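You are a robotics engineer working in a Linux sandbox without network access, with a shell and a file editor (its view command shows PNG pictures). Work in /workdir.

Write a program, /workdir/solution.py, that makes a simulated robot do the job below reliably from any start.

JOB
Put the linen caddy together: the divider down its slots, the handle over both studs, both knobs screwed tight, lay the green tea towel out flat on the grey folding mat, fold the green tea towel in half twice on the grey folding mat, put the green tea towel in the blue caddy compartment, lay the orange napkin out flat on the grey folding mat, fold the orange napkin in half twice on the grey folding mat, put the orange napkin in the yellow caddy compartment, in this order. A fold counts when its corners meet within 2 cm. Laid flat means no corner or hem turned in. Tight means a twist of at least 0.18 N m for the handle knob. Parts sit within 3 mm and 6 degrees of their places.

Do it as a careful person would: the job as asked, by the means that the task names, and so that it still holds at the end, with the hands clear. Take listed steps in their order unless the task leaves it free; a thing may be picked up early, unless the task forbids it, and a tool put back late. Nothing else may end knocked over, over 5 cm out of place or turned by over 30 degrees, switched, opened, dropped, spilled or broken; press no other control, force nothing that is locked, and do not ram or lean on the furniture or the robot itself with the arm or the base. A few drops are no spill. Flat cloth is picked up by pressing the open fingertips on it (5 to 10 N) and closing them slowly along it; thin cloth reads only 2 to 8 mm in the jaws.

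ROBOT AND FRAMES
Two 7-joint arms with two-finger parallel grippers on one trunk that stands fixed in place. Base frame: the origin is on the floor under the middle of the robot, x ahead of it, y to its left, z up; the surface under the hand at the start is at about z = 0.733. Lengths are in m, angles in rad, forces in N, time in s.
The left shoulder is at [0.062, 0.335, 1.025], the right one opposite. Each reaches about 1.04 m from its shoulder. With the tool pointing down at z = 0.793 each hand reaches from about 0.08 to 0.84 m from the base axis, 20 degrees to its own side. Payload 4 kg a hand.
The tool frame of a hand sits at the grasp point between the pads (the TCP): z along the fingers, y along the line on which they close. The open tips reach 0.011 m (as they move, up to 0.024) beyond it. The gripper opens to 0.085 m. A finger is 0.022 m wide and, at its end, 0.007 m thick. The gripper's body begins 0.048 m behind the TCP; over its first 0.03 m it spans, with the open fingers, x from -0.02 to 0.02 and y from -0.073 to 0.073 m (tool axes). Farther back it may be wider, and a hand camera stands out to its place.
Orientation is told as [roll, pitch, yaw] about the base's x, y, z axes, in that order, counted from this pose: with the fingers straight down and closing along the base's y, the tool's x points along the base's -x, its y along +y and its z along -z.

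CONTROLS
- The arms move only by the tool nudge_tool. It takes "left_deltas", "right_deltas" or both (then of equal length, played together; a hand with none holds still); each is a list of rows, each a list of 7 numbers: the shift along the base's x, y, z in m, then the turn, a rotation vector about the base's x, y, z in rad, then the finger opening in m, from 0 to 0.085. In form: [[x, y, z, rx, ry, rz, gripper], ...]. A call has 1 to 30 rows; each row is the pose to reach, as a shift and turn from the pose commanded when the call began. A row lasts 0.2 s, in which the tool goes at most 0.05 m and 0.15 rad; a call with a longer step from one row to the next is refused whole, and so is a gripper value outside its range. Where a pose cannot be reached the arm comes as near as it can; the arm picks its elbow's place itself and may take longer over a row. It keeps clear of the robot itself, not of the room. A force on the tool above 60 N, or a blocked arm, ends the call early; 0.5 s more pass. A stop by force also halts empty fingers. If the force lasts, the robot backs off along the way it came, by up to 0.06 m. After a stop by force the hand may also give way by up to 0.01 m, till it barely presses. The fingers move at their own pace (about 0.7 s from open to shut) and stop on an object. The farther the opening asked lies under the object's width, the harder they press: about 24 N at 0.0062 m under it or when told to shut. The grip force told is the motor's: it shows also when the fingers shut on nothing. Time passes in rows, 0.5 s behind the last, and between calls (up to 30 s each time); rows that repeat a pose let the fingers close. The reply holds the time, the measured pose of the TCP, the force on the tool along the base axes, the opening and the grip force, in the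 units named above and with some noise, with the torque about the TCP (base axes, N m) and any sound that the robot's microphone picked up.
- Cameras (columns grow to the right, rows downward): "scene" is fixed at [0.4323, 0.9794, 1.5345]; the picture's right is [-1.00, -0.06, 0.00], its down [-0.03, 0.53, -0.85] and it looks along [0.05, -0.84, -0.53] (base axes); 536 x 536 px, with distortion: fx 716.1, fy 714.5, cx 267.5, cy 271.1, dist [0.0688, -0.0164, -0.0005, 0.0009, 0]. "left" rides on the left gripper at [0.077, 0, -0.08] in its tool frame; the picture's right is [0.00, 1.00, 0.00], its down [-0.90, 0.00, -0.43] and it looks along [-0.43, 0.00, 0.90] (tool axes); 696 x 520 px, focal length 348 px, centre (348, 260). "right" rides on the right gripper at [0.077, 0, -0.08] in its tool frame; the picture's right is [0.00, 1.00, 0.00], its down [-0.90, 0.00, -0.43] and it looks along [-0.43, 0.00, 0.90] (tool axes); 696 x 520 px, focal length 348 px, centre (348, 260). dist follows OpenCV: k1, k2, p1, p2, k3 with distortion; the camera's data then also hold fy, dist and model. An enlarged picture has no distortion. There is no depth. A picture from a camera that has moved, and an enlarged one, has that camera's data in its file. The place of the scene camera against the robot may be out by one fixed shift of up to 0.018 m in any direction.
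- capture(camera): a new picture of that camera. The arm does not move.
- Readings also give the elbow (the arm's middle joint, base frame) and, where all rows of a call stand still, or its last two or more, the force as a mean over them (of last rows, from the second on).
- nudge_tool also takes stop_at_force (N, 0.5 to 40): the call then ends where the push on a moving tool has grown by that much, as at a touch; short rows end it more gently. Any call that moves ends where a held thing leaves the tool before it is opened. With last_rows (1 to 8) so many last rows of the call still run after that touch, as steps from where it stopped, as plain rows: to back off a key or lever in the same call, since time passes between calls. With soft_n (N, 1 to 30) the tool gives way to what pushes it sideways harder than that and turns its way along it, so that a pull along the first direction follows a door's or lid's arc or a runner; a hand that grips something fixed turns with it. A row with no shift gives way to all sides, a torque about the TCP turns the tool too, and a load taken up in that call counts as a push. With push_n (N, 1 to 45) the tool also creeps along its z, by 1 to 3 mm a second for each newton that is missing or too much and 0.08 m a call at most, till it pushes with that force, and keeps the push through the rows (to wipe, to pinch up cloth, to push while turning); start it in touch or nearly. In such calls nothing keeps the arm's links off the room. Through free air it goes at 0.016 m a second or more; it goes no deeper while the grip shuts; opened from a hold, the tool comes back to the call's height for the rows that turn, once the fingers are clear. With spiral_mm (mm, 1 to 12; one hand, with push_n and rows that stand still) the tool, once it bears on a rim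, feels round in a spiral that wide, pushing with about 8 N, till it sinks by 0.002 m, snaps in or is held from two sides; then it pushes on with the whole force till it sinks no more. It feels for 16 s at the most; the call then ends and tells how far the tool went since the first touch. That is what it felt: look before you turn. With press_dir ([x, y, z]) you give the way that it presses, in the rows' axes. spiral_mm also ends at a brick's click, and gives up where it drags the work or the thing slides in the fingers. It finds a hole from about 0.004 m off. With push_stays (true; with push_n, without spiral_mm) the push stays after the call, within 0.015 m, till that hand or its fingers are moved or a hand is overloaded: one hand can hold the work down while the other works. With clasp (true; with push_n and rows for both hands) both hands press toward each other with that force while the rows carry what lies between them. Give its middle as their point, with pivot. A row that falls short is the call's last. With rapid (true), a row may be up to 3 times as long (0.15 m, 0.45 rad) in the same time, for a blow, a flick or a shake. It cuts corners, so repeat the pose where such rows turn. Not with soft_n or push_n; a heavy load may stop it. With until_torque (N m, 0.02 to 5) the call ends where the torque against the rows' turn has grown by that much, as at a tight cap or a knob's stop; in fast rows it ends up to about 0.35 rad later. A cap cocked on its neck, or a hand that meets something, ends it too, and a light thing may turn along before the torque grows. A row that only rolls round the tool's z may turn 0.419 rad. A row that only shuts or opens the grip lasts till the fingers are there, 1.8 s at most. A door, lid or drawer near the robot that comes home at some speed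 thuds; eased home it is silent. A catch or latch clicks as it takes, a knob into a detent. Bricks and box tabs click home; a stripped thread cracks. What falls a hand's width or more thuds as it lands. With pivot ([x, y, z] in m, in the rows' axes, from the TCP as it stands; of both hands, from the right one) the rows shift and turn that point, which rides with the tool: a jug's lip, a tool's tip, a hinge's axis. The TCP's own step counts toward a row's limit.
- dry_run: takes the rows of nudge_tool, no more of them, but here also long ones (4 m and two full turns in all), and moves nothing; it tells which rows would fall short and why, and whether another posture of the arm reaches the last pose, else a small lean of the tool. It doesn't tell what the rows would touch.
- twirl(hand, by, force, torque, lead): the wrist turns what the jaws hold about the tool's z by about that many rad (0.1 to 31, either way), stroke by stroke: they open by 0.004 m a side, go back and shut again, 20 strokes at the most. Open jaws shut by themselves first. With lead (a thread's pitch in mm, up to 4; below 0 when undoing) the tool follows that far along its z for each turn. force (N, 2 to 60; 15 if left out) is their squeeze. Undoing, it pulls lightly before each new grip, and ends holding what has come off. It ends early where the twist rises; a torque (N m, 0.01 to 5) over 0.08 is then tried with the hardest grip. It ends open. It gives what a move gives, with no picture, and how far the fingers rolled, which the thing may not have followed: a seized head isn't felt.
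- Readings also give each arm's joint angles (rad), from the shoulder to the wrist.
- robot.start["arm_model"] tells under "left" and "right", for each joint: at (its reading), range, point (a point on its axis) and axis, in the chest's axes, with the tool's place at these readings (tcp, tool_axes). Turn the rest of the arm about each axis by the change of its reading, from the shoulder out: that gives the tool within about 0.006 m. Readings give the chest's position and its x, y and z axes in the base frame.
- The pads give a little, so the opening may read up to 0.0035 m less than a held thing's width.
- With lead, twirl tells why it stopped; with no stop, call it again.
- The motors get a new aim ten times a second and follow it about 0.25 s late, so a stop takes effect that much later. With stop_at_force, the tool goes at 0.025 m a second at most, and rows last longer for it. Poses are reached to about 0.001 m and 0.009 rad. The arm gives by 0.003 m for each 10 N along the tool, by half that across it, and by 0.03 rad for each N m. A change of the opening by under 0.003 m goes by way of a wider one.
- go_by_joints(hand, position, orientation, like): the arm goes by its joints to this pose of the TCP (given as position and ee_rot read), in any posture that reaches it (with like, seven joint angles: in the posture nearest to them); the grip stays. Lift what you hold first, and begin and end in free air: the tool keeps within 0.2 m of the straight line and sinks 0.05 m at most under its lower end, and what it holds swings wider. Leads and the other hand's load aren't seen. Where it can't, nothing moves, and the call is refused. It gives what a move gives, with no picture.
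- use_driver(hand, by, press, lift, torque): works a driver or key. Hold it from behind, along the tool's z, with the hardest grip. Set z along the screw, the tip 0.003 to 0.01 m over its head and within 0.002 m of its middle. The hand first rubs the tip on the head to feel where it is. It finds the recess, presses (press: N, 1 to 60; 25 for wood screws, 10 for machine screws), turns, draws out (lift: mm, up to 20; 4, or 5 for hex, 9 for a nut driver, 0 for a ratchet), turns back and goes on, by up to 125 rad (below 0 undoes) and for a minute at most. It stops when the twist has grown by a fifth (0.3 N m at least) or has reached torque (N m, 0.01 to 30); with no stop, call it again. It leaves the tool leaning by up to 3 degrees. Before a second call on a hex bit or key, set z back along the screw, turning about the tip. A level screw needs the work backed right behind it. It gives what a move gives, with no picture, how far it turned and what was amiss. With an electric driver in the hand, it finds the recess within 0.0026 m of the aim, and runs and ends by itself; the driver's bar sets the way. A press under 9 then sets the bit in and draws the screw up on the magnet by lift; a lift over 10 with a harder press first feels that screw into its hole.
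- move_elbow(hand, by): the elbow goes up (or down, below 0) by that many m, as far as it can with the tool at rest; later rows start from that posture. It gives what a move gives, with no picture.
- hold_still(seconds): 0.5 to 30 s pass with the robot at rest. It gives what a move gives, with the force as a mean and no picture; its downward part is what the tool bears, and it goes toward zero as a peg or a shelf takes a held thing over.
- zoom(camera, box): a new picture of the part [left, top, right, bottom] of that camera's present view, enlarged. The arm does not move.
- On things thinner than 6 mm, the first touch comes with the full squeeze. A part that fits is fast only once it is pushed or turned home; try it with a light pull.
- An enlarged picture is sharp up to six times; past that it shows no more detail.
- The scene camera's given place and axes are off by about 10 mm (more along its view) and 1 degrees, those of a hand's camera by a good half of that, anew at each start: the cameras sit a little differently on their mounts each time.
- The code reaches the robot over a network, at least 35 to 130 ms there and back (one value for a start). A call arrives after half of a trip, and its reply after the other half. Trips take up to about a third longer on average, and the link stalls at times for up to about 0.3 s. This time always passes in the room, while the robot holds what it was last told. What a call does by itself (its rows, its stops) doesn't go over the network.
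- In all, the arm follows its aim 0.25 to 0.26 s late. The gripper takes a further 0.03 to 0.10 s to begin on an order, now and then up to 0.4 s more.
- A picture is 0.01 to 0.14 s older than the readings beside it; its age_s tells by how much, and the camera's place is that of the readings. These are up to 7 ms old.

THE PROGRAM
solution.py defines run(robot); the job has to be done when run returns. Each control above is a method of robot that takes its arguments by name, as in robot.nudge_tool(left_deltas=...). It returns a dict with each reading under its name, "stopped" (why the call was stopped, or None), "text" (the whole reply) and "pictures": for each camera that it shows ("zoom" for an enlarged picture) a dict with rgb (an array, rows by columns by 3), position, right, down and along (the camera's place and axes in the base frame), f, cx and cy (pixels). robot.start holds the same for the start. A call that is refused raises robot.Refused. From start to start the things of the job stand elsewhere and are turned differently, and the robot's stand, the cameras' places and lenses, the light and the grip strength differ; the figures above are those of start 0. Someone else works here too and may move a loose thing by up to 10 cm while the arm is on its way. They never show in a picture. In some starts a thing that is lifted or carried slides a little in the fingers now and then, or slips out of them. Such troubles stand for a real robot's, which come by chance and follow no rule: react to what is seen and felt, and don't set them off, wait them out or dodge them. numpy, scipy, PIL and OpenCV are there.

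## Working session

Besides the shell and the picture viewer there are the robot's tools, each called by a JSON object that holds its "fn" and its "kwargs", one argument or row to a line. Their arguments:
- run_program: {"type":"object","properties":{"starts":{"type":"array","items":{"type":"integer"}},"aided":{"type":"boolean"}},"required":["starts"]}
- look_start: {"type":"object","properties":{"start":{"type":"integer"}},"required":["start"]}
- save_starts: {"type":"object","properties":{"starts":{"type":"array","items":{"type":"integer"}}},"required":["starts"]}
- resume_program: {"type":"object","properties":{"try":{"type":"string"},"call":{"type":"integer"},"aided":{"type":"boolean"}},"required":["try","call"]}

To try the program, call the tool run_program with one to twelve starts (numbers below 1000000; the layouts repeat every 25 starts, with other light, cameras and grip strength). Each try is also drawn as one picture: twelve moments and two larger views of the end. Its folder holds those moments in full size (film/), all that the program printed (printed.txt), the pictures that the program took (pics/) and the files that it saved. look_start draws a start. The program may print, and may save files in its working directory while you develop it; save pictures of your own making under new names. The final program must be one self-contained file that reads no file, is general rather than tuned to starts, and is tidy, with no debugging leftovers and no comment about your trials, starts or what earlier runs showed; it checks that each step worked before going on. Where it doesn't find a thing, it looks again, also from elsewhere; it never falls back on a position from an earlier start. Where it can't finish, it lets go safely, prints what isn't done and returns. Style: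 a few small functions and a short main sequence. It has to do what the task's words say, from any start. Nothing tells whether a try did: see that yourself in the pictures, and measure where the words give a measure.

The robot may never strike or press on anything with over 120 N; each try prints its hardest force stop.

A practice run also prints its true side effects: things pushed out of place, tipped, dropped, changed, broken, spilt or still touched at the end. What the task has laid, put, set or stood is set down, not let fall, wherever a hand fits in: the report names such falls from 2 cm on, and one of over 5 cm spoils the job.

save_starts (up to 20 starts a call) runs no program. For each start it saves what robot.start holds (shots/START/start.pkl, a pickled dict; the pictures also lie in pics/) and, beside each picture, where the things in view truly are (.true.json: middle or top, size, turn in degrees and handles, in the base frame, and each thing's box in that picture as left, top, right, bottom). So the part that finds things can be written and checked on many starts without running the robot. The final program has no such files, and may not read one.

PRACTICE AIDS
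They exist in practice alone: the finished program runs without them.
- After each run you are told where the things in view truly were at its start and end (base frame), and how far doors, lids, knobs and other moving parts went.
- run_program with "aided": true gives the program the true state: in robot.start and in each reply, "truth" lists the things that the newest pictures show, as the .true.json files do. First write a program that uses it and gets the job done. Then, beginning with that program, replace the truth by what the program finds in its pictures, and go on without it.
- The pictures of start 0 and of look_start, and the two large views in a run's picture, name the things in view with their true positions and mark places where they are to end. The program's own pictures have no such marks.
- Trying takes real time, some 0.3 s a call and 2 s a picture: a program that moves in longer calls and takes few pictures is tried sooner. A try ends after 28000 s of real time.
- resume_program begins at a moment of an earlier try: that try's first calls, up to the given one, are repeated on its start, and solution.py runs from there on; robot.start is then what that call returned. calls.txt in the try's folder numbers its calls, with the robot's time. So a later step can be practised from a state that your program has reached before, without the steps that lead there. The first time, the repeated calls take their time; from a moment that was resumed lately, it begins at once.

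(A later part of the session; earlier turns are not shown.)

```bash
cd /workdir; cat src/d_cloth.py
```

```text
# ---------------------------------------------------------------- seeing cloth

Cloth = namedtuple("Cloth", "name colour width length floor")
TOWEL = Cloth("green tea towel", "green", 0.29, 0.41, "blue")
NAPKIN = Cloth("orange napkin", "orange", 0.31, 0.31, "yellow")
# Its place on the outline, where its hems would meet, where the cloth ends, how far short, the way inward, its angle.
Corner = namedtuple("Corner", "index point tip short inward angle")


def line_through(points):
    """A point and the way of the line that most of the points follow."""
    dx, dy, x, y = cv2.fitLine(np.float32(points[:, :2] * 1000), cv2.DIST_HUBER, 1, 0.01, 0.001).ravel()
    way = at([dx, dy])
    return at([x / 1000, y / 1000], points[0, 2]), way * np.sign(way @ (points[-1] - points[0]))


class Shape:
    """A cloth's outline on the table, in even steps, counter-clockwise."""
    STEP = 0.002

    def __init__(self, outline):
        area = cv2.contourArea(np.float32(outline[:, :2]), oriented=True)
        outline = gaussian_filter1d(outline[::1 if area > 0 else -1], 1.5, axis=0, mode="wrap")
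        run = np.r_[0, np.cumsum(apart(outline[1:], outline[:-1]))]
        self.outline = np.column_stack([np.interp(np.arange(0, run[-1], self.STEP), run, c) for c in outline.T])
        self.area, self.middle = abs(area), self.outline.mean(axis=0)

    def stretch(self, index, start, end):
        steps = np.rint(np.linspace(start, end, 50) / self.STEP).astype(int)
        return self.outline.take(index + steps, axis=0, mode="wrap")

    def run(self, start, end):
        return (end - start) % len(self.outline) * self.STEP

    def corner(self, index, after=0.09, before=0.09):
        a, u = line_through(self.stretch(index, 0.03, max(after, 0.04)))
        b, v = line_through(self.stretch(index, -0.03, -max(before, 0.04)))
        angle = (heading(v) - heading(u) + 0.5) % (2 * np.pi) - 0.5
        point = a + u * np.cross(b - a, v)[2] / np.sin(angle) if 1 < angle < 2.2 else self.outline[index]
        inward, near = toward(heading(u) + angle / 2), self.stretch(index, -0.05, 0.05)
        aside = np.abs(np.cross(near - point, inward)[:, 2])
        short = ((near - point) @ inward)[aside < aside.min() + 0.008].min()
        return Corner(index, point, point + inward * short, short, inward, angle)

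    def corners(self):
        """All places where the outline turns sharply outward."""
        chords = (np.roll(self.outline, -40, axis=0) - np.roll(self.outline, -10, axis=0)) @ [1, 1j, 0]
        turn = gaussian_filter1d((np.angle(chords / np.roll(chords, 50)) + 2.2) % (2 * np.pi) - 2.2, 5, mode="wrap")
        return [self.corner(i) for i in np.flatnonzero((turn == maximum_filter1d(turn, 41, mode="wrap")) & (turn > 0.9))]

    def quad(self):
        """The near left, near right, far right and far left corners of the four-sided figure that fits."""
        turn = wrapped(heading(Box(self.outline).along), np.pi / 2)
        ends = [np.argmax(gaussian_filter1d(self.outline @ toward(turn + eighth * np.pi / 4), 10, mode="wrap"))
                for eighth in (3, 5, 7, 1)]
        return [self.corner(end, self.run(end, ends[i - 3]) - 0.03, self.run(ends[i - 1], end) - 0.03)
                for i, end in enumerate(ends)]

    def sides(self):
        """The lengths of that figure's near, right, far and left sides."""
        points = np.array([corner.point for corner in self.quad()])
        return apart(points, np.roll(points, -1, axis=0))

    def stray(self):
        """How far the outline strays from that figure."""
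        figure = np.float32([corner.point[:2] * 1000 for corner in self.quad()])
        return max(abs(cv2.pointPolygonTest(figure, tuple(p), True)) for p in self.outline[:, :2] * 1000) / 1000


def cloth_plan(mat, view):
    return Plan(view, mat.middle + [-0.025, 0.17, 0.003], 0.41, 0.0015)


def cloth_in(plan, cloth, mat):
    """The shape of the cloth on or beside the mat, or None. On the mat, its pale stripes count in."""
    table = between(plan.grid, mat.low - [0.08, 0.01, 0], mat.high + [0.03, 0.35, 0])
    dyed = opened(coloured(plan.rgb, cloth.colour) & table & plan.seen, 1)
    pale = plan.rgb[..., :2].max(axis=2) > np.minimum(1.09 * plan.rgb[..., 2], 175)
    pale &= between(plan.grid, mat.low + 0.005, mat.high - 0.005)
    mask = closed(dyed | shrunk(pale, 2) & ~shrunk(~dyed, 12), 5)
    for outline in plan.outlines(mask)[:1]:
        shape = Shape(outline)
        shape.whole = np.sum(~shrunk(plan.seen, 3)[plan.cells(outline)]) < 5
        shape.plan, shape.mask = plan, mask
        if shape.area > 0.004:
            return shape
    return None


def find_cloth(rig, mat, cloth, near):
    """The cloth's shape, if possible from a view that shows all of it."""
    shape = None
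    for hand in HANDS[:1 + rig.twisted(RIGHT)]:
        rig.park(hand)
    for yaw, height in ((np.pi, 0.5), (np.pi, 0.58), (0.5 * np.pi, 0.55), (1.5 * np.pi, 0.55)):
        shape = cloth_in(cloth_plan(mat, rig.look(RIGHT, at(near, MAT_Z), height, yaw, 0.33)), cloth, mat) or shape
        if shape and shape.whole:
            break
        near = shape.middle if shape else mat.middle + 0.1 * ASIDE
    if shape is None:
        raise Failed(f"the {cloth.name} is nowhere to be seen")
    return shape


def examine(rig, mat, cloth, shape):
    """The shape with each corner as it looks from straight above, where a tip that curls up shows."""
    for corner in shape.quad():
        plan = cloth_plan(mat, rig.look(RIGHT, np.minimum(corner.point, mat.high - 0.04 * AHEAD), 0.36, np.pi, 0))
        near = (apart(plan.grid, corner.point) < 0.04) & plan.seen
        shape.plan.rgb[near] = plan.rgb[near]
    return cloth_in(shape.plan, cloth, mat) or shape


# ---------------------------------------------------------------- handling cloth

INSIDE, OUTSIDE, TILT = 0.03, 0.012, 0.05  # how the fingertips stand astride an edge that they pinch


def room(mat, p):
    """How far a hand at this pose is from the wall behind the mat and from the caddy beside it."""
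    balls = hull_of(p)
    handle = np.maximum((balls - at([mat.middle[0] + 0.01, mat.low[1] - 0.02], 0.875)), [-1, 0, 0])
    rim = np.maximum(balls - at([0, mat.low[1] - 0.015], 0.777), 0)[:, 1:]
    free = [mat.high[0] + 0.02 - balls[:, 0], np.linalg.norm(handle, axis=1) - 0.022, np.linalg.norm(rim, axis=1)]
    return (np.min(free, axis=0) - HULL[:, 3]).min()


def kept_clear(mat, p):
    """The pose, moved toward the mat's middle as far as the wall and the caddy ask."""
    moved = (shifted(p, by * unit(at(mat.middle - p[:3]))) for by in np.arange(0, 0.2, 0.004))
    return next((q for q in moved if room(mat, q) > 0.014), p)


def tips_of(p):
    return p[:3] + axes_of(p)[:, 2] * TIP


def tips_at(hand, point, height, yaw, lean=(0, 0)):
    """The pose with the fingertips at this height over a point of the mat."""
    return reaching(hand, at(point, MAT_Z + height), yaw, lean, offset=(0, 0, TIP))


def stances(hand, mat, point, inward, turn=0.0, tilt=0.0):
    """Poses with the fingertips on a point and closing this way, that leave the wrist this turn; each with its cost."""
    low = heading(point - SHOULDER[hand]) + 0.3
    for lean, yaw in product(np.arange(-0.7, 0.71, 0.05), heading(inward) + np.pi * np.arange(-1.5, 3)):
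        if low < min(yaw, yaw + turn) and max(yaw, yaw + turn) < low + 5.68:
            p = pose(at(point, MAT_Z), yaw, inward * tilt + np.cross(UP, inward) * lean)
            p = shifted(p, -axes_of(p)[:, 2] * TIP)
            if reaches(hand, p) and room(mat, p) > 0.005:
                yield abs(lean) + 10 * max(0.025 - room(mat, p), 0), p


def hold_of(corner):
    """Where the inner fingertip goes to pinch a corner."""
    return corner.tip + corner.inward * np.clip(INSIDE - corner.short, 0.018, INSIDE)


def together(options):
    """The pairs of the hands' stances that leave room for each other, each with its cost."""
    for (a, left), (b, right) in product(options[LEFT], options[RIGHT]):
        if gap(left, right) > 0.005:
            yield a + b, {LEFT: left, RIGHT: right}


def cheapest(options):
    best = min(options, key=lambda option: option[0], default=None)
    if best is None:
        raise Failed("the cloth lies where the hands cannot get at it")
    return best[1]


def touch_down(rig, hand, stance, opening):
    back = -axes_of(stance)[:, 2]
    rig.travel({hand: shifted(stance, 0.06 * back)}, opening, clear=0.9)
    rig.move({hand: shifted(stance, 0.018 * UP)}, speed=0.1)
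    if apart(rig.pose(hand), stance) > 0.01 or rig.move({hand: shifted(stance, -0.02 * UP)}, stop_at_force=3):
        raise Failed("the arm does not get to the cloth")


def gather(rig, slides, opening, force):
    """Presses the fingertips on the cloth and closes them slowly, while each hand slides by that much."""
    parts = np.r_[0, 0, np.linspace(0, 1, round(opening / 0.007) + 1)]
    rig.call("nudge_tool", push_n=force, **{
        f"{hand}_deltas": [np.r_[slide * part, 0, 0, 0, opening * (1 - part)].tolist() for part in parts]
        for hand, slide in slides.items()})
    rig.grip.update(dict.fromkeys(slides, 0))
    if not all(holds(rig, hand) for hand in slides):
        raise Failed("the pinch took no cloth")


def holds(rig, hand):
    return rig.grip[hand] == 0 and 0.0004 < rig.width(hand) < 0.02


def pinch(rig, hand, stance, inward, opening=INSIDE + OUTSIDE):
    """Presses the inner fingertip on the cloth, and draws the other up to it along the table."""
    across = axes_of(stance)[:, 1]
    slide = across * np.sign(across @ inward) * opening / 2
    touch_down(rig, hand, shifted(stance, -slide), opening)
    gather(rig, {hand: slide}, opening, 6)


def pinch_both(rig, corners, poses):
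    """The nearer hand goes first, since the other arm has to reach over it."""
    for hand in sorted(HANDS, key=lambda h: poses[h][0] + 0.05 * SIDE[h]):
        if hand == LEFT and rig.grip[RIGHT]:
            rig.park(RIGHT)
        pinch(rig, hand, poses[hand], corners[hand].inward)


def holding(hand, point, height, yaw, turn):
    """The pose, turned off the yaw of a hanging cloth, that holds a corner with no slack in the hem between the hands."""
    lean = min(np.arccos(min(np.sqrt(0.5) / np.cos(turn), 1)), 4 * height)
    return tips_at(hand, point, height, yaw + turn, toward(turn - SIDE[hand] * np.pi / 2) * lean)


def let_go(rig, hands, opening=0.045):
    rig.fingers(hands, opening)
    rig.go({hand: shifted(rig.pose(hand), -0.06 * axes_of(rig.pose(hand))[:, 2]) for hand in hands})


def on_one_tip(point, yaw, lean, opening, side=1):
    """The pose that has the tip of the finger on this side at the point."""
    p = pose(point, yaw, lean)
    return shifted(p, -axes_of(p) @ [0, side * opening / 2, TIP - 0.012 * (opening / OPEN) ** 3])


def smooth(rig, mat, corner):
    """One finger pins the cloth while the other turns a folded tip outward; then both arch it a little the other way."""
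    short, inward = corner.short, corner.inward
    pin = corner.point + inward * (2 * short + 0.028 - 0.012 * (short > 0.022))
    hand, stance = cheapest((cost + 0.2 * (h == LEFT), (h, p)) for h in HANDS
                            for cost, p in stances(h, mat, corner.point + 0.027 * inward, inward))
    rig.park(OTHER[hand])
    side = np.sign(axes_of(stance)[:, 1] @ inward)
    touch_down(rig, hand, on_one_tip(at(pin, MAT_Z), stance[3], stance[4:], 0.008, side), 0.008)
    down, openings = rig.pose(hand), np.r_[0.008, np.linspace(0.008, min(2 * short + 0.028, OPEN), 16)]
    rises = np.clip(0.7 * (openings - 0.026), 0.02 * openings, 0.8 * short) * (short <= 0.022)
    poses = [on_one_tip(pin, stance[3], stance[4:] - inward[:2] * rise / o, o, side) for o, rise in zip(openings, rises)]
    rig.call("nudge_tool", push_n=4, **{f"{hand}_deltas": [rig.row(poses[0], p, o) for p, o in zip(poses, openings)]})
    rig.go({hand: shifted(rig.pose(hand), 0.02 * UP)}, openings[-1])
    rig.go({hand: [shifted(down, 0.03 * UP), shifted(down, 0.012 * inward + 0.005 * UP), level(stance, down[2] + 0.004)]},
           0.03, speed=0.05)
    rig.call("nudge_tool", push_n=4, **{f"{hand}_deltas": [[0.0] * 6 + [o] for o in [0.03] * 5 + [0.026, 0.022] + [0.018] * 2]})
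    rig.go({hand: shifted(rig.pose(hand), 0.05 * UP)}, 0.018)


def slide(rig, mat, shape, goal, turn):
    """Presses the open fingers on a folded cloth, slides it to a goal and turns it square, by about that much."""
    box = Box(shape.outline)
    turn = 1.05 * (turn - wrapped(heading(box.along), np.pi / 2))  # the cloth lags a little behind the hand
    stance = cheapest((cost + 0.01 * abs(p[3] + turn / 2 - np.pi), p)
                      for cost, p in stances(RIGHT, mat, box.middle, box.along, turn))
    touch_down(rig, RIGHT, stance, OPEN)
    rig.move({RIGHT: rig.pose(RIGHT) + np.r_[at(goal - box.middle), turn, 0, 0]}, speed=0.08, push_n=3)
    rig.go({RIGHT: shifted(rig.pose(RIGHT), 0.05 * UP)})
    return goal


# ---------------------------------------------------------------- laying a cloth out flat

CURLED = 0.0095  # a corner that ends so much short of where its hems meet has its tip turned in
SLANT = unit([0.45, -0.89, 0])  # the line along which a cloth is drawn out, clear of the caddy and the other cloth


def near_left(mat, cloth):
    """Where a cloth that is laid out has its near left corner."""
    return at([max(mat.low[0] + 0.025, min(0.39, mat.high[0] - 0.06 - cloth.length)), mat.high[1] - 0.04])


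def trail(rig, mat, cloth, hand):
    """Lets the cloth hang from one hand and trails it onto the mat, so that corners come free."""
    drop, end, here = np.hypot(cloth.width, cloth.length), near_left(mat, TOWEL) + [0.29, -0.28, 0], rig.pose(hand)
    rig.go({hand: [tips_at(hand, here, 0.7 * drop, here[3]), tips_at(hand, end - SLANT * (drop + 0.07), drop, 3.6)]})
    rig.go({hand: [tips_at(hand, end - SLANT * back, up, 3.6) for back, up in ((0.25, 0.25), (0.03, 0.08), (0, 0.015))]})
    let_go(rig, [hand])
    return end - SLANT * drop * 0.4


def set_down(rig, mat, cloth):
    """After a mishap: frees the hands, and brings a cloth that is still in the air back onto the mat."""
    bearers = [hand for hand in HANDS if holds(rig, hand) and tips_of(rig.pose(hand))[2] > MAT_Z + 0.03]
    let_go(rig, [hand for hand in HANDS if hand not in bearers[-1:]])
    for hand in bearers[-1:]:
        rig.park(OTHER[hand])
        trail(rig, mat, cloth, hand)


def recover(rig, mat, cloth, trouble):
    print(f"Trying again: {trouble}.")
    retry(3, set_down, rig, mat, cloth)


def draw_out(rig, mat, cloth, shape):
    """Trails the cloth onto the mat by a pinch of its top layer."""
    depth = cv2.distanceTransform(np.uint8(binary_fill_holes(shape.mask)), cv2.DIST_L2, 5) * shape.plan.step
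    points = shape.plan.points(np.argwhere(depth > min(0.025, 0.8 * depth.max())))
    handy = at([0.45, mat.middle[1]]) + np.random.normal(0, 0.06, 3)
    point = points[np.argmin(apart(points, handy) - 1.2 * apart(points, shape.middle) * (points[:, 1] < mat.high[1]))]
    across = np.cross(UP, unit(at(point - SHOULDER[RIGHT])))
    pinch(rig, RIGHT, cheapest(stances(RIGHT, mat, point + across * 0.02, across)), across, 0.04)
    return trail(rig, mat, cloth, RIGHT)


def doubt(shape, cloth, a, b):
    """How unlike the two ends of one hem these corners look."""
    run, chord = shape.run(a.index, b.index), apart(a.tip, b.tip)
    length = min(abs(run - cloth.width), abs(run - cloth.length) + 0.1 * shape.area / (cloth.width * cloth.length))
    return length / 0.04 + (run - chord) / 0.05 + (abs(a.angle - np.pi / 2) + abs(b.angle - np.pi / 2)) / 0.5


def hem_grips(mat, cloth, shape, mishaps):
    """The ways to take the likelier hems: cost, then the hands' corners, stances and turns to hold the hem across.

    After mishaps the costs are blurred, so that another way gets its turn.
    """
    pairs = [(a, b) for a, b in permutations(shape.corners(), 2) if apart(a.tip, b.tip) > 0.19]
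    for pair in [pair for pair in pairs if doubt(shape, cloth, *pair) < 4.5]:
        for same_side_up, (a, b) in enumerate((pair, pair[::-1])):
            swing = wrapped(np.pi / 2 - heading(a.tip - b.tip))
            corners = {LEFT: a, RIGHT: b}
            turns = {h: swing + wrapped(-heading(c.inward) - swing, np.pi) for h, c in corners.items()}
            blur = np.random.normal(0, 0.1 + 0.6 * mishaps)
            if abs(swing + heading(a.tip + b.tip)) < 1.85:
                for cost, poses in together({h: stances(h, mat, hold_of(c), c.inward, turns[h] + SIDE[h] * np.pi / 4, TILT)
                                             for h, c in corners.items()}):
                    yield doubt(shape, cloth, *pair) + cost + same_side_up + 0.3 * abs(swing) + blur, (corners, poses, turns)


def pull_taut(rig, longest, share=0.5):
    """Draws the hands apart, the left by this share, till the cloth is taut; how far apart the fingertips end."""
    left, right = rig.pose(LEFT), rig.pose(RIGHT)
    more = unit(tips_of(left) - tips_of(right)) * (longest - apart(tips_of(left), tips_of(right)))
    paths = {LEFT: shifted(left, more * share), RIGHT: shifted(right, more * (share - 1))}
    if rig.move(paths, speed=0.015 * share, stop_at_force=1.2):
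        raise Failed("the cloth does not come taut between the hands")
    return apart(*(tips_of(rig.pose(hand)) for hand in HANDS))


def lay_by_hem(rig, mat, cloth, corners, poses, turns):
    """Lets the cloth hang from both hands, stretches it and lays it down away from the robot."""
    def hands(span, way):
        wide = min(span, 0.385)
        right = np.maximum(near_left(mat, cloth) - ASIDE * (0.015 + wide), [0, mat.low[1] + 0.08, 0])
        places = {LEFT: right + ASIDE * wide, RIGHT: right + AHEAD * np.sqrt(span ** 2 - wide ** 2)}
        return {h: [kept_clear(mat, holding(h, places[h] + AHEAD * ahead, up, poses[h][3] + turns[h], SIDE[h] * turn))
                    for ahead, up, turn in way] for h in HANDS}
    pinch_both(rig, corners, poses)
    rig.go({hand: tips_at(hand, poses[hand], 0.2, poses[hand][3], poses[hand][4:]) for hand in HANDS})
    rig.go(hands(max(0.2, apart(*poses.values()) - 0.01), [(0.0, cloth.length + 0.04, 0)]))
    span = pull_taut(rig, np.hypot(cloth.width, cloth.length) + 0.03, 1) - 0.006
    drop = min(cloth.length, cloth.width * cloth.length / (span + 0.035))
    rig.go(hands(span, [(-0.09, drop + 0.01, 0)]), speed=0.1)
    rig.go(hands(span, [(0.06, drop - 0.08, 0.1), (drop - 0.17, 0.13, 0.4), (drop - 0.12, 0.08, 0.65),
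                        (drop - 0.06, 0.032, np.pi / 4), (drop - 0.035, 0.026, np.pi / 4)]), speed=0.15)
    let_go(rig, HANDS)
    return near_left(mat, cloth) + [drop / 2, -span / 2, 0]


def measures(shape, deep, wide, within):
    """Whether the shape is a rectangle of this size, roughly square to the robot."""
    return np.abs(shape.sides() - [wide, deep] * 2).max() < within and shape.stray() < within


def lies_flat(mat, cloth, shape):
    return (shape.area > 0.96 * cloth.width * cloth.length and measures(shape, cloth.length, cloth.width, 0.014)
            and all(c.short < CURLED + 0.002 and between(c.point, mat.low - 0.005, mat.high + 0.005) for c in shape.quad())
            and any(ridge_grips(mat, shape)))


def lay_flat(rig, mat, cloth):
    """Each laying frees the corners that hang lowest, and the next one takes the cloth by these."""
    near, shares, strokes, mishaps = mat.middle + 0.2 * ASIDE, [], 0, 0
    for _ in range(30):
        shape = find_cloth(rig, mat, cloth, near)
        near, share = shape.middle, shape.area / (cloth.width * cloth.length)
        curled = [corner for corner in shape.quad()[0 if len(shares) > 3 and share > 0.93 else 2:]
                  if CURLED < corner.short < 0.045 and abs(corner.angle - np.pi / 2) < 0.25]
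        try:
            if curled and strokes and share > 0.6:
                strokes -= 1
                for corner in curled:
                    smooth(rig, mat, corner)
                continue
            if lies_flat(mat, cloth, shape):
                return shape
            stuck = len(shares) > 1 and max(share, shares[-1]) < min(shares[-2] + 0.03, 0.85)
            ways = list(hem_grips(mat, cloth, shape, mishaps)) if share > 0.3 and near[1] < mat.high[1] and not stuck else []
            shares, strokes = ([*shares, share], 2) if ways else ([], 0)
            near = lay_by_hem(rig, mat, cloth, *cheapest(ways)) if ways else draw_out(rig, mat, cloth, shape)
            mishaps = 0
        except Failed as trouble:
            mishaps += 1
            recover(rig, mat, cloth, trouble)
    raise Failed(f"the {cloth.name} does not come to lie flat")
```

```bash
cd /workdir; cat src/e_fold.py src/z_main.py; cat dev/m_full.py
```

```text
# ---------------------------------------------------------------- folding and stowing

RIDGE, GAPE = 0.044, 0.084  # the openings to pinch a ridge and to scoop
LAYER = 0.00055  # the least that a layer of cloth reads in the fingers
SCOOP_LEAN = {LEFT: 1.08, RIGHT: 1.0}


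def ridge_grips(mat, shape):
    """The stances, with their cost, at the two ends of the line across the cloth's middle."""
    near_l, near_r, far_r, far_l = (corner.point for corner in shape.quad())
    across = unit(near_l + far_l - near_r - far_r)
    ends = {LEFT: (near_l + far_l) / 2 - 0.016 * across, RIGHT: (near_r + far_r) / 2 + 0.014 * across}
    for cost, poses in together({h: stances(h, mat, ends[h], np.cross(across, UP)) for h in HANDS}):
        if min(poses[hand][3] for hand in HANDS) > np.pi:
            yield cost + abs(poses[RIGHT][5]), poses


def fold_hanging(rig, mat, cloth, shape):
    """Lifts the cloth by its middle line and draws the hanging halves over the table's edge, which closes them up."""
    def hands(way):
        return {h: [tips_at(h, [edge + ahead, line + SIDE[h] * span / 2], up, 1.5 * np.pi, [-lean, poses[h][5]])
                    for ahead, up, lean in way] for h in HANDS}
    poses, drop, edge = cheapest(ridge_grips(mat, shape)), shape.sides()[1::2].mean() / 2, mat.low[0] - 0.02
    line, span = near_left(mat, cloth)[1] - cloth.width / 2, apart(*map(tips_of, poses.values()))
    rig.park(RIGHT)
    for hand in HANDS:
        touch_down(rig, hand, poses[hand], RIDGE)
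    gather(rig, dict.fromkeys(HANDS, np.zeros(3)), RIDGE, 8)
    rig.go({hand: shifted(poses[hand], 0.06 * UP) for hand in HANDS}, speed=0.1)
    out = max(0.15 - edge, -0.09)
    rig.go(hands([(shape.middle[0] - edge, drop + 0.01, 0.45), (out, drop - 0.01, 0.65)]), speed=0.15)
    rig.go(hands([(out, drop - 0.05, 0.65), (-0.02, drop - 0.07, 0.55)]), speed=0.06)
    rig.go(hands([(0.06, 0.05, 0.45), (drop, 0.03, 0.45), (drop + 0.14, 0.018, 0.45)]), speed=0.12)
    let_go(rig, [LEFT])
    return at([edge + 0.16 + drop / 2, line])


def turn_sideways(rig, mat, cloth, middle):
    """The right hand keeps its end of the fold, the left presses on the cloth, and together they give it a quarter turn."""
    def turned(p, part, upright):
        turn = Rotation.from_rotvec(-part * np.pi / 2 * UP)
        point = middle + (goal - middle) * [part, part ** 2, 0] + turn.apply(tips_of(p) - middle) - 0.003 * upright * UP
        return on_one_tip(point, p[3] - part * np.pi / 2, turn.apply(at(p[4:])) * (1 - upright), 0)
    goal = at([max(0.385, mat.low[0] + 0.055) + cloth.width / 2, -0.08 - cloth.length / 4])
    touch_down(rig, LEFT, tips_at(LEFT, middle + [-0.022, 0.01, 0], -0.005, 1.5 * np.pi, -0.3 * ASIDE), 0.07)
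    poses = {LEFT: shifted(rig.pose(LEFT), -0.0015 * UP), RIGHT: rig.pose(RIGHT)}
    rig.go({h: [turned(poses[h], part, part * (h == LEFT)) for part in np.linspace(0, 1, 9)] for h in HANDS}, speed=0.08)
    return at(goal, MAT_Z)


def turn_back(rig, mat, cloth, shape):
    return slide(rig, mat, shape, at([min(0.5, mat.middle[0] - 0.055), mat.high[1] - 0.015 - cloth.width / 4]), np.pi / 2)


def scooping(hand, point, aim, opening=GAPE, roll=0.0, rise=0.0):
    """The pose of a hand that leans far over to point this way, with its lower fingertip at the point."""
    p = pose(point, aim + np.pi / 2 + roll, toward(aim) * (SCOOP_LEAN[hand] - rise))
    return shifted(p, -axes_of(p) @ [0, opening / 2, TIP - 0.012 * (opening / OPEN) ** 3])


def scoop(rig, mat, hand, corner, edge, inward):
    """The other hand lifts a corner by a pinch across the fold, so that this one can slip a finger under the edge that
    runs from there. Gives the height at which that fingertip just clears the mat.
    """
    def lifting(up, slack):
        return tips_at(helper, hold + slack * corner.inward, up, held[3], 0.6 * along)

    def under(depth, aside, z):
        return scooping(hand, at(corner.point + depth * across + (gate + aside) * along, z), heading(across) - 0.25)
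    helper, along = OTHER[hand], unit(edge)
    across = unit(corner.inward - along * (corner.inward @ along))
    hold = tips_of(rig.pose(RIGHT)) if hand == LEFT else corner.point + 0.009 * (across + along) + 0.018 * inward
    gate = (hold - corner.point) @ along + 0.042
    if hand == LEFT:
        rig.swing(LEFT, bent_back(LEFT, 1.2))
    rig.go({hand: [under(*((0.08, 0.16) if hand == LEFT else (0, 0.06)), MAT_Z + 0.07), under(-0.03, 0.06, MAT_Z + 0.025)]}, GAPE)
    z = rig.lower(hand, MAT_Z, 2) - under(0, 0, 0)[2] + 0.002
    rig.go({hand: under(-0.03, 0.06, z)})
    if hand == RIGHT:
        retry(2, pinch, rig, LEFT, cheapest((cost + 0.1 * abs(p[3] - CAMERA_OUT[LEFT]), p)
                                            for cost, p in stances(LEFT, mat, hold, inward, 0, TILT)), inward)
    held = rig.pose(helper)
    rig.go({helper: [lifting(0.02, 0), lifting(0.06, 0.018)]}, speed=0.08)
    rig.go({hand: [under(-0.025, 0, z), under(0.045, 0, z), under(0.05, 0.02, z)]}, speed=0.05)
    rig.go({helper: lifting(0.04, 0), hand: under(0.04, max(0.03, edge @ along / 2 - gate), z)}, speed=0.05)
    return z


def clamp(rig, hand, tip, aim, layers):
    """Brings the upper finger down on the lower one, and checks that all layers are between them."""
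    here = rig.pose(hand)
    rig.call("nudge_tool", **{f"{hand}_deltas": [rig.row(here, scooping(hand, tip + 0.003 * UP, aim, opening), opening)
                                                 for opening in np.linspace(GAPE, 0, 9)[1:]]})
    rig.grip[hand] = 0
    if rig.width(hand) < layers * LAYER:
        raise Failed("not all layers are in the fingers")


def fold_over(rig, mat, cloth, shape):
    """Turns the near half over onto the far half like a page: the left hand has its open corner, the right the other."""
    def turning(start, end, part):
        reach = (1 - (0.24 if part < 0.5 else -0.1) * np.sin(2 * np.pi * part)) * np.exp(1j * np.pi * part)
        return (start + end) / 2 + (start - end) / 2 * reach.real + (apart(start, end) / 2 - 0.024) * reach.imag * UP
    near_l, near_r, far_r, far_l = shape.quad()
    left = unit(near_l.point - near_r.point)
    ahead, aim = np.cross(left, UP), heading(-left) + 0.3
    z = scoop(rig, mat, LEFT, near_r, near_l.point - near_r.point, left)
    start, end = at(near_l.point + 0.02 * ahead - 0.036 * left, z), far_l.point - 0.035 * ahead - 0.04 * left
    rig.go({LEFT: scooping(LEFT, start + 0.016 * ahead + 0.008 * left, aim + 1),
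            RIGHT: shifted(rig.pose(RIGHT), -0.015 * UP - 0.006 * left)}, speed=0.05)
    rig.go({LEFT: [scooping(LEFT, start + (0.016 * ahead + 0.008 * left) * rest, aim + rest)
                   for rest in (0.8, 0.6, 0.4, 0.2, 0)]})
    clamp(rig, LEFT, start, aim, 2)
    rig.go({LEFT: [scooping(LEFT, start + 0.003 * UP, aim, 0, rise=rise) for rise in (0.8, 0)]})  # uncurls the tip
    held, parts = rig.pose(RIGHT), np.linspace(0, 1, 17)[1:]
    spine = at(tips_of(held), MAT_Z + 0.012), at(far_r.point - 0.024 * ahead + 0.022 * left, MAT_Z + 0.012)
    rig.go({LEFT: [scooping(LEFT, turning(at(start, MAT_Z + 0.016), at(end, MAT_Z + 0.016), part), aim - 0.47 * part,
                            0, np.pi * part) for part in parts],
            RIGHT: [on_one_tip(turning(*spine, part), held[3] - np.pi * part, held[4:], 0) for part in parts]}, speed=0.08)
    here = rig.pose(LEFT)
    rig.go({LEFT: shifted(here, 0.012 * axes_of(here)[:, 1])}, 0.024, speed=0.03)
    rig.go({LEFT: [shifted(rig.pose(LEFT), 0.045 * left + up * UP) for up in (0.003, 0.06)]}, speed=0.08)
    let_go(rig, [RIGHT], 0.012)
    return shape.middle + 0.07 * ahead


def find_floor(rig, cloth):
    floor = search(rig, f"{cloth.floor} compartment", lambda view: floor_in(view, cloth.floor))
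    return floor_in(rig.look(RIGHT, floor.middle, 0.38, 0.5 * np.pi, 0.1), cloth.floor) or floor


def over_floor(mat, floor, aside):
    """A point of a compartment that keeps the hand a little farther from the handle."""
    return floor.middle + [0.012 * np.sign(floor.middle[0] - mat.middle[0]), aside, 0]


def stow(rig, mat, cloth, shape):
    """Takes the packet by its spine and draws it over the caddy's rim, so that it settles flat in its compartment."""
    _, near, far, _ = shape.quad()
    end = over_floor(mat, find_floor(rig, cloth), -0.055)
    aim = heading(far.point - near.point) + np.pi / 2
    z = scoop(rig, mat, RIGHT, far, near.point - far.point, toward(aim))
    tip = at((near.point + far.point) / 2 + 0.032 * toward(aim), z)
    rig.go({LEFT: shifted(rig.pose(LEFT), -0.018 * UP)}, speed=0.05)
    let_go(rig, [LEFT])
    rig.park(LEFT)
    rig.go({RIGHT: scooping(RIGHT, tip, aim)}, speed=0.05)
    clamp(rig, RIGHT, tip, aim, 4)
    run = at(end + 0.3 * ASIDE - tip)
    trails = [(part, np.pi / 2 + share * (heading(-run) - np.pi / 2)) for part, share in ((0.35, 0.7), (1, 0.9))]
    rig.go({RIGHT: [tips_at(RIGHT, tip + run * part, 0.01 + 0.015 * part, way + np.pi / 2, (1 - part / 2) * toward(way))
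                    for part, way in trails]}, speed=0.08)
    way = ((0.24, 0.06), (0.2, 0.08), (0.12, 0.07), (0.05, 0.045), (0, 0.016))
    rig.go({RIGHT: [tips_at(RIGHT, end + ASIDE * back, up, np.pi) for back, up in way]}, speed=0.1)
    let_go(rig, [RIGHT], 0.03)
    return end


def packet_in(rig, cloth, floor):
    """The shape of what hides a compartment's floor, or None."""
    plan = Plan(rig.look(RIGHT, floor.middle, 0.33, 0.5 * np.pi, 0.25), floor.middle + 0.006 * UP, 0.14)
    points = plan.grid - floor.middle
    inside = np.abs(points @ np.array([floor.along, np.cross(UP, floor.along)]).T) < np.array([floor.length, floor.width]) / 2
    outlines = plan.outlines(opened(~coloured(plan.rgb, cloth.floor) & shrunk(inside.all(axis=2), 3), 4))
    return Shape(outlines[0]) if outlines else None


def take_out(rig, mat, cloth, floor):
    pinch(rig, RIGHT, tips_at(RIGHT, over_floor(mat, floor, 0.04), 0, np.pi), ASIDE, 0.036)
    return trail(rig, mat, cloth, RIGHT)


# ---------------------------------------------------------------- the job

def get_ready(rig):
    """Finds the mat, and calibrates the hands' cameras and fingers."""
    for hand in HANDS:
        rig.park(hand)
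    mat = search(rig, "folding mat", mat_in)
    rig.gains[RIGHT] = 125 / mat.grey
    for hand in (RIGHT, LEFT):
        retry(3, calibrate, rig, mat, hand)
    for _ in range(2):
        rig.fingers(HANDS, 0)
    rig.shut = {hand: rig.read(hand, "opening") for hand in HANDS}
    return mat


def checked(rig, mat, cloth, shape, step, size):
    """Does a step that is to leave a rectangle of this size; again, if it fails and leaves the cloth as it was."""
    before = shape.sides()[1::2].mean(), shape.sides()[::2].mean()
    for _ in range(3):
        try:
            near, expected = step(rig, mat, cloth, shape), size
        except Failed as trouble:
            near, expected = shape.middle, before
            recover(rig, mat, cloth, trouble)
        if expected is None:
            return None
        shape = find_cloth(rig, mat, cloth, near)
        if not measures(shape, *expected, 0.025):
            break
        if expected is size:
            return shape
    raise Failed(f"the {cloth.name} is not neatly folded")


def put_away(rig, mat, cloth):
    length, width = cloth.length / 2, cloth.width / 2
    shape = lay_flat(rig, mat, cloth)
    for step, size in ((fold_hanging, (length, 2 * width)), (turn_sideways, (2 * width, length)),
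                       (fold_over, (width, length)), (turn_back, (length, width)), (stow, None)):
        shape = checked(rig, mat, cloth, shape, step, size)


def stand_clear(rig):
    """Sets down whatever is still held, and takes the hands away."""
    for hand in HANDS:
        if holds(rig, hand):
            rig.lower(hand, MAT_Z + TIP + 0.005, 3)
    let_go(rig, HANDS)
    for hand in HANDS:
        rig.park(hand)


def run(robot):
    rig, undone = Rig(robot), ["the caddy", f"the {TOWEL.name}", f"the {NAPKIN.name}"]
    try:
        mat = get_ready(rig)
        assemble(rig, mat)
        for cloth in (TOWEL, NAPKIN):
            undone.pop(0)
            retry(4, put_away, rig, mat, cloth)
        print("The caddy is put together, with the tea towel and the napkin folded in it.")
    except Failed as trouble:
        print(f"Not done: {', '.join(undone)}; {trouble}.")
    try:
        retry(3, stand_clear, rig)
    except Failed as trouble:
        print(f"The hands may not be clear: {trouble}.")
import json, random, builtins
LIMIT=1900; MORE=1500; REAL=False
class Stop(Exception): pass
def print(*a,**k):
    if 'file' not in k and not (len(a)>2 and str(a[-1]).isspace()):
        if str(a[0]).startswith('Trying again'): a=(f'<{RB.n} {a[0][14:75]}>',); k=dict(end=' ')
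        with open('out.txt','a') as f: builtins.print(*a,**k,file=f)
    else: builtins.print(*a,**k)
def rec(**k):
    with open('rec.jsonl','a') as f: f.write(json.dumps(dict(k,n=RB.n,pic=K[0]-1,t=RB.t,**globals().get('VAR',{})))+'\n')
def closeup(rig,cloth,point,tag,h=0.3,half=0.14):
    v=rig.look(RIGHT,point,h,np.pi/2,0.2); pl=Plan(v,point,half,half/280)
    pickle.dump(dict(pic=v.picture,mount=rig.mount[RIGHT],gains=rig.gains[RIGHT],point=point,truth=RB.truth[cloth.name],cloth=tuple(cloth),floor=vars(FLOOR[0]) if FLOOR[0] else None),open(f'c{K[0]:02d}.pkl','wb'))
    save(pl.rgb,tag+meet(cloth))
ORD=[None]
def rel(cloth): T=TC(cloth)[ORD[0]]; return mm(T[[3,2,1]]-T[0]) if np.ptp(T,axis=0).max()<0.12 else mm([T[3]-T[0],T[2]-T[1]])
_ready,_asm,_flat,_checked,_clamp,_fc,_smooth,_draw=get_ready,assemble,lay_flat,checked,clamp,find_cloth,smooth,draw_out
def find_cloth(*a):
    if time.time()-RB.t0>LIMIT: raise Stop
    return _fc(*a)
def smooth(*a): print(f'S{a[2].short*1000:.0f}',end=' '); return _smooth(*a)
FLOOR=[None]; _ff=find_floor
def find_floor(*a): FLOOR[0]=_ff(*a); return FLOOR[0]
def draw_out(*a): print('D',end=''); return _draw(*a)
def clamp(rig,hand,*a):
    try: _clamp(rig,hand,*a)
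    finally: WID['c']=round(float(rig.width(hand))*1000,1); print(f'c{WID["c"]}',end=' '); tipsnap(rig,hand,'c',0.08); WID['at']=mm(TC(CUR[0])[ORD[0]]-tips_of(rig.pose(hand)))
def lay_flat(rig,mat,cloth):
    if 'CHOICES' in globals(): VAR.update({k:random.choice(v) for k,v in CHOICES.items()})
    CUR[0]=cloth; k0=K[0]; print('\n'+cloth.colour,end=' '); shape=_flat(rig,mat,cloth); o=ORD[0]=ordered(cloth); print('FLAT',end=' ')
    rec(what='flat',cloth=cloth.colour,looks=K[0]-k0,o=RB.truth[cloth.name]['lies_open'],top=mm(RB.truth[cloth.name]['top_z']-MAT_Z),rel=mm(TC(cloth)[o]-[c.point for c in shape.quad()]),sides=mm(shape.sides()))
    return shape
def checked(rig,mat,cloth,shape,step,size):
    print(step.__name__[-4:].upper(),end=' '); WID.clear(); n0=RB.n; new=None; ok=False
    try: new=_checked(rig,mat,cloth,shape,step,size); ok=True
    finally:
        if ok and step is stow: closeup(rig,cloth,FLOOR[0].middle+0.006*UP,'IN',0.33); print('IN',meet(cloth),end=' ')
        if ok and step is fold_over: closeup(rig,cloth,at(new.middle*0.5+0.5*new.quad()[3].point,0.74),'F',0.25,0.18)
        rec(what=step.__name__,ok=ok,n0=n0,cloth=cloth.colour,rel=rel(cloth),T=mm(TC(cloth)[ORD[0]]),m=meet(cloth),w=dict(WID),top=mm(RB.truth[cloth.name]['top_z']-MAT_Z),**(dict(sides=mm(new.sides()),stray=mm(new.stray())) if new else {}))
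    return new
def run(robot):
    rig=start(robot)
    try:
        if REAL:
            mat=get_ready(rig); pickle.dump((rig.mount,rig.gains,rig.shut,mat._asdict()),open('state.pkl','wb'))
            try: assemble(rig,mat); print('ASM',RB.n,RB.t)
            except Failed as e:
                print('ASMFAIL',e); v=rig.look(RIGHT,mat.middle-0.2*ASIDE,0.5,np.pi/2); save(v.rgb,'asm'); tidy(rig,mat)
        else: mat=quick(rig)
        for cloth in (TOWEL,NAPKIN): retry(4,put_away,rig,mat,cloth)
        print('DONE',RB.t)
        for cloth in (NAPKIN,TOWEL,NAPKIN):
            if time.time()-RB.t0<MORE: retry(3,take_out,rig,mat,cloth,find_floor(rig,cloth)); retry(4,put_away,rig,mat,cloth)
        stand_clear(rig)
    except Stop: print('TIME')
    except Exception: print(traceback.format_exc(chain=False)[-500:])
    finish()
```

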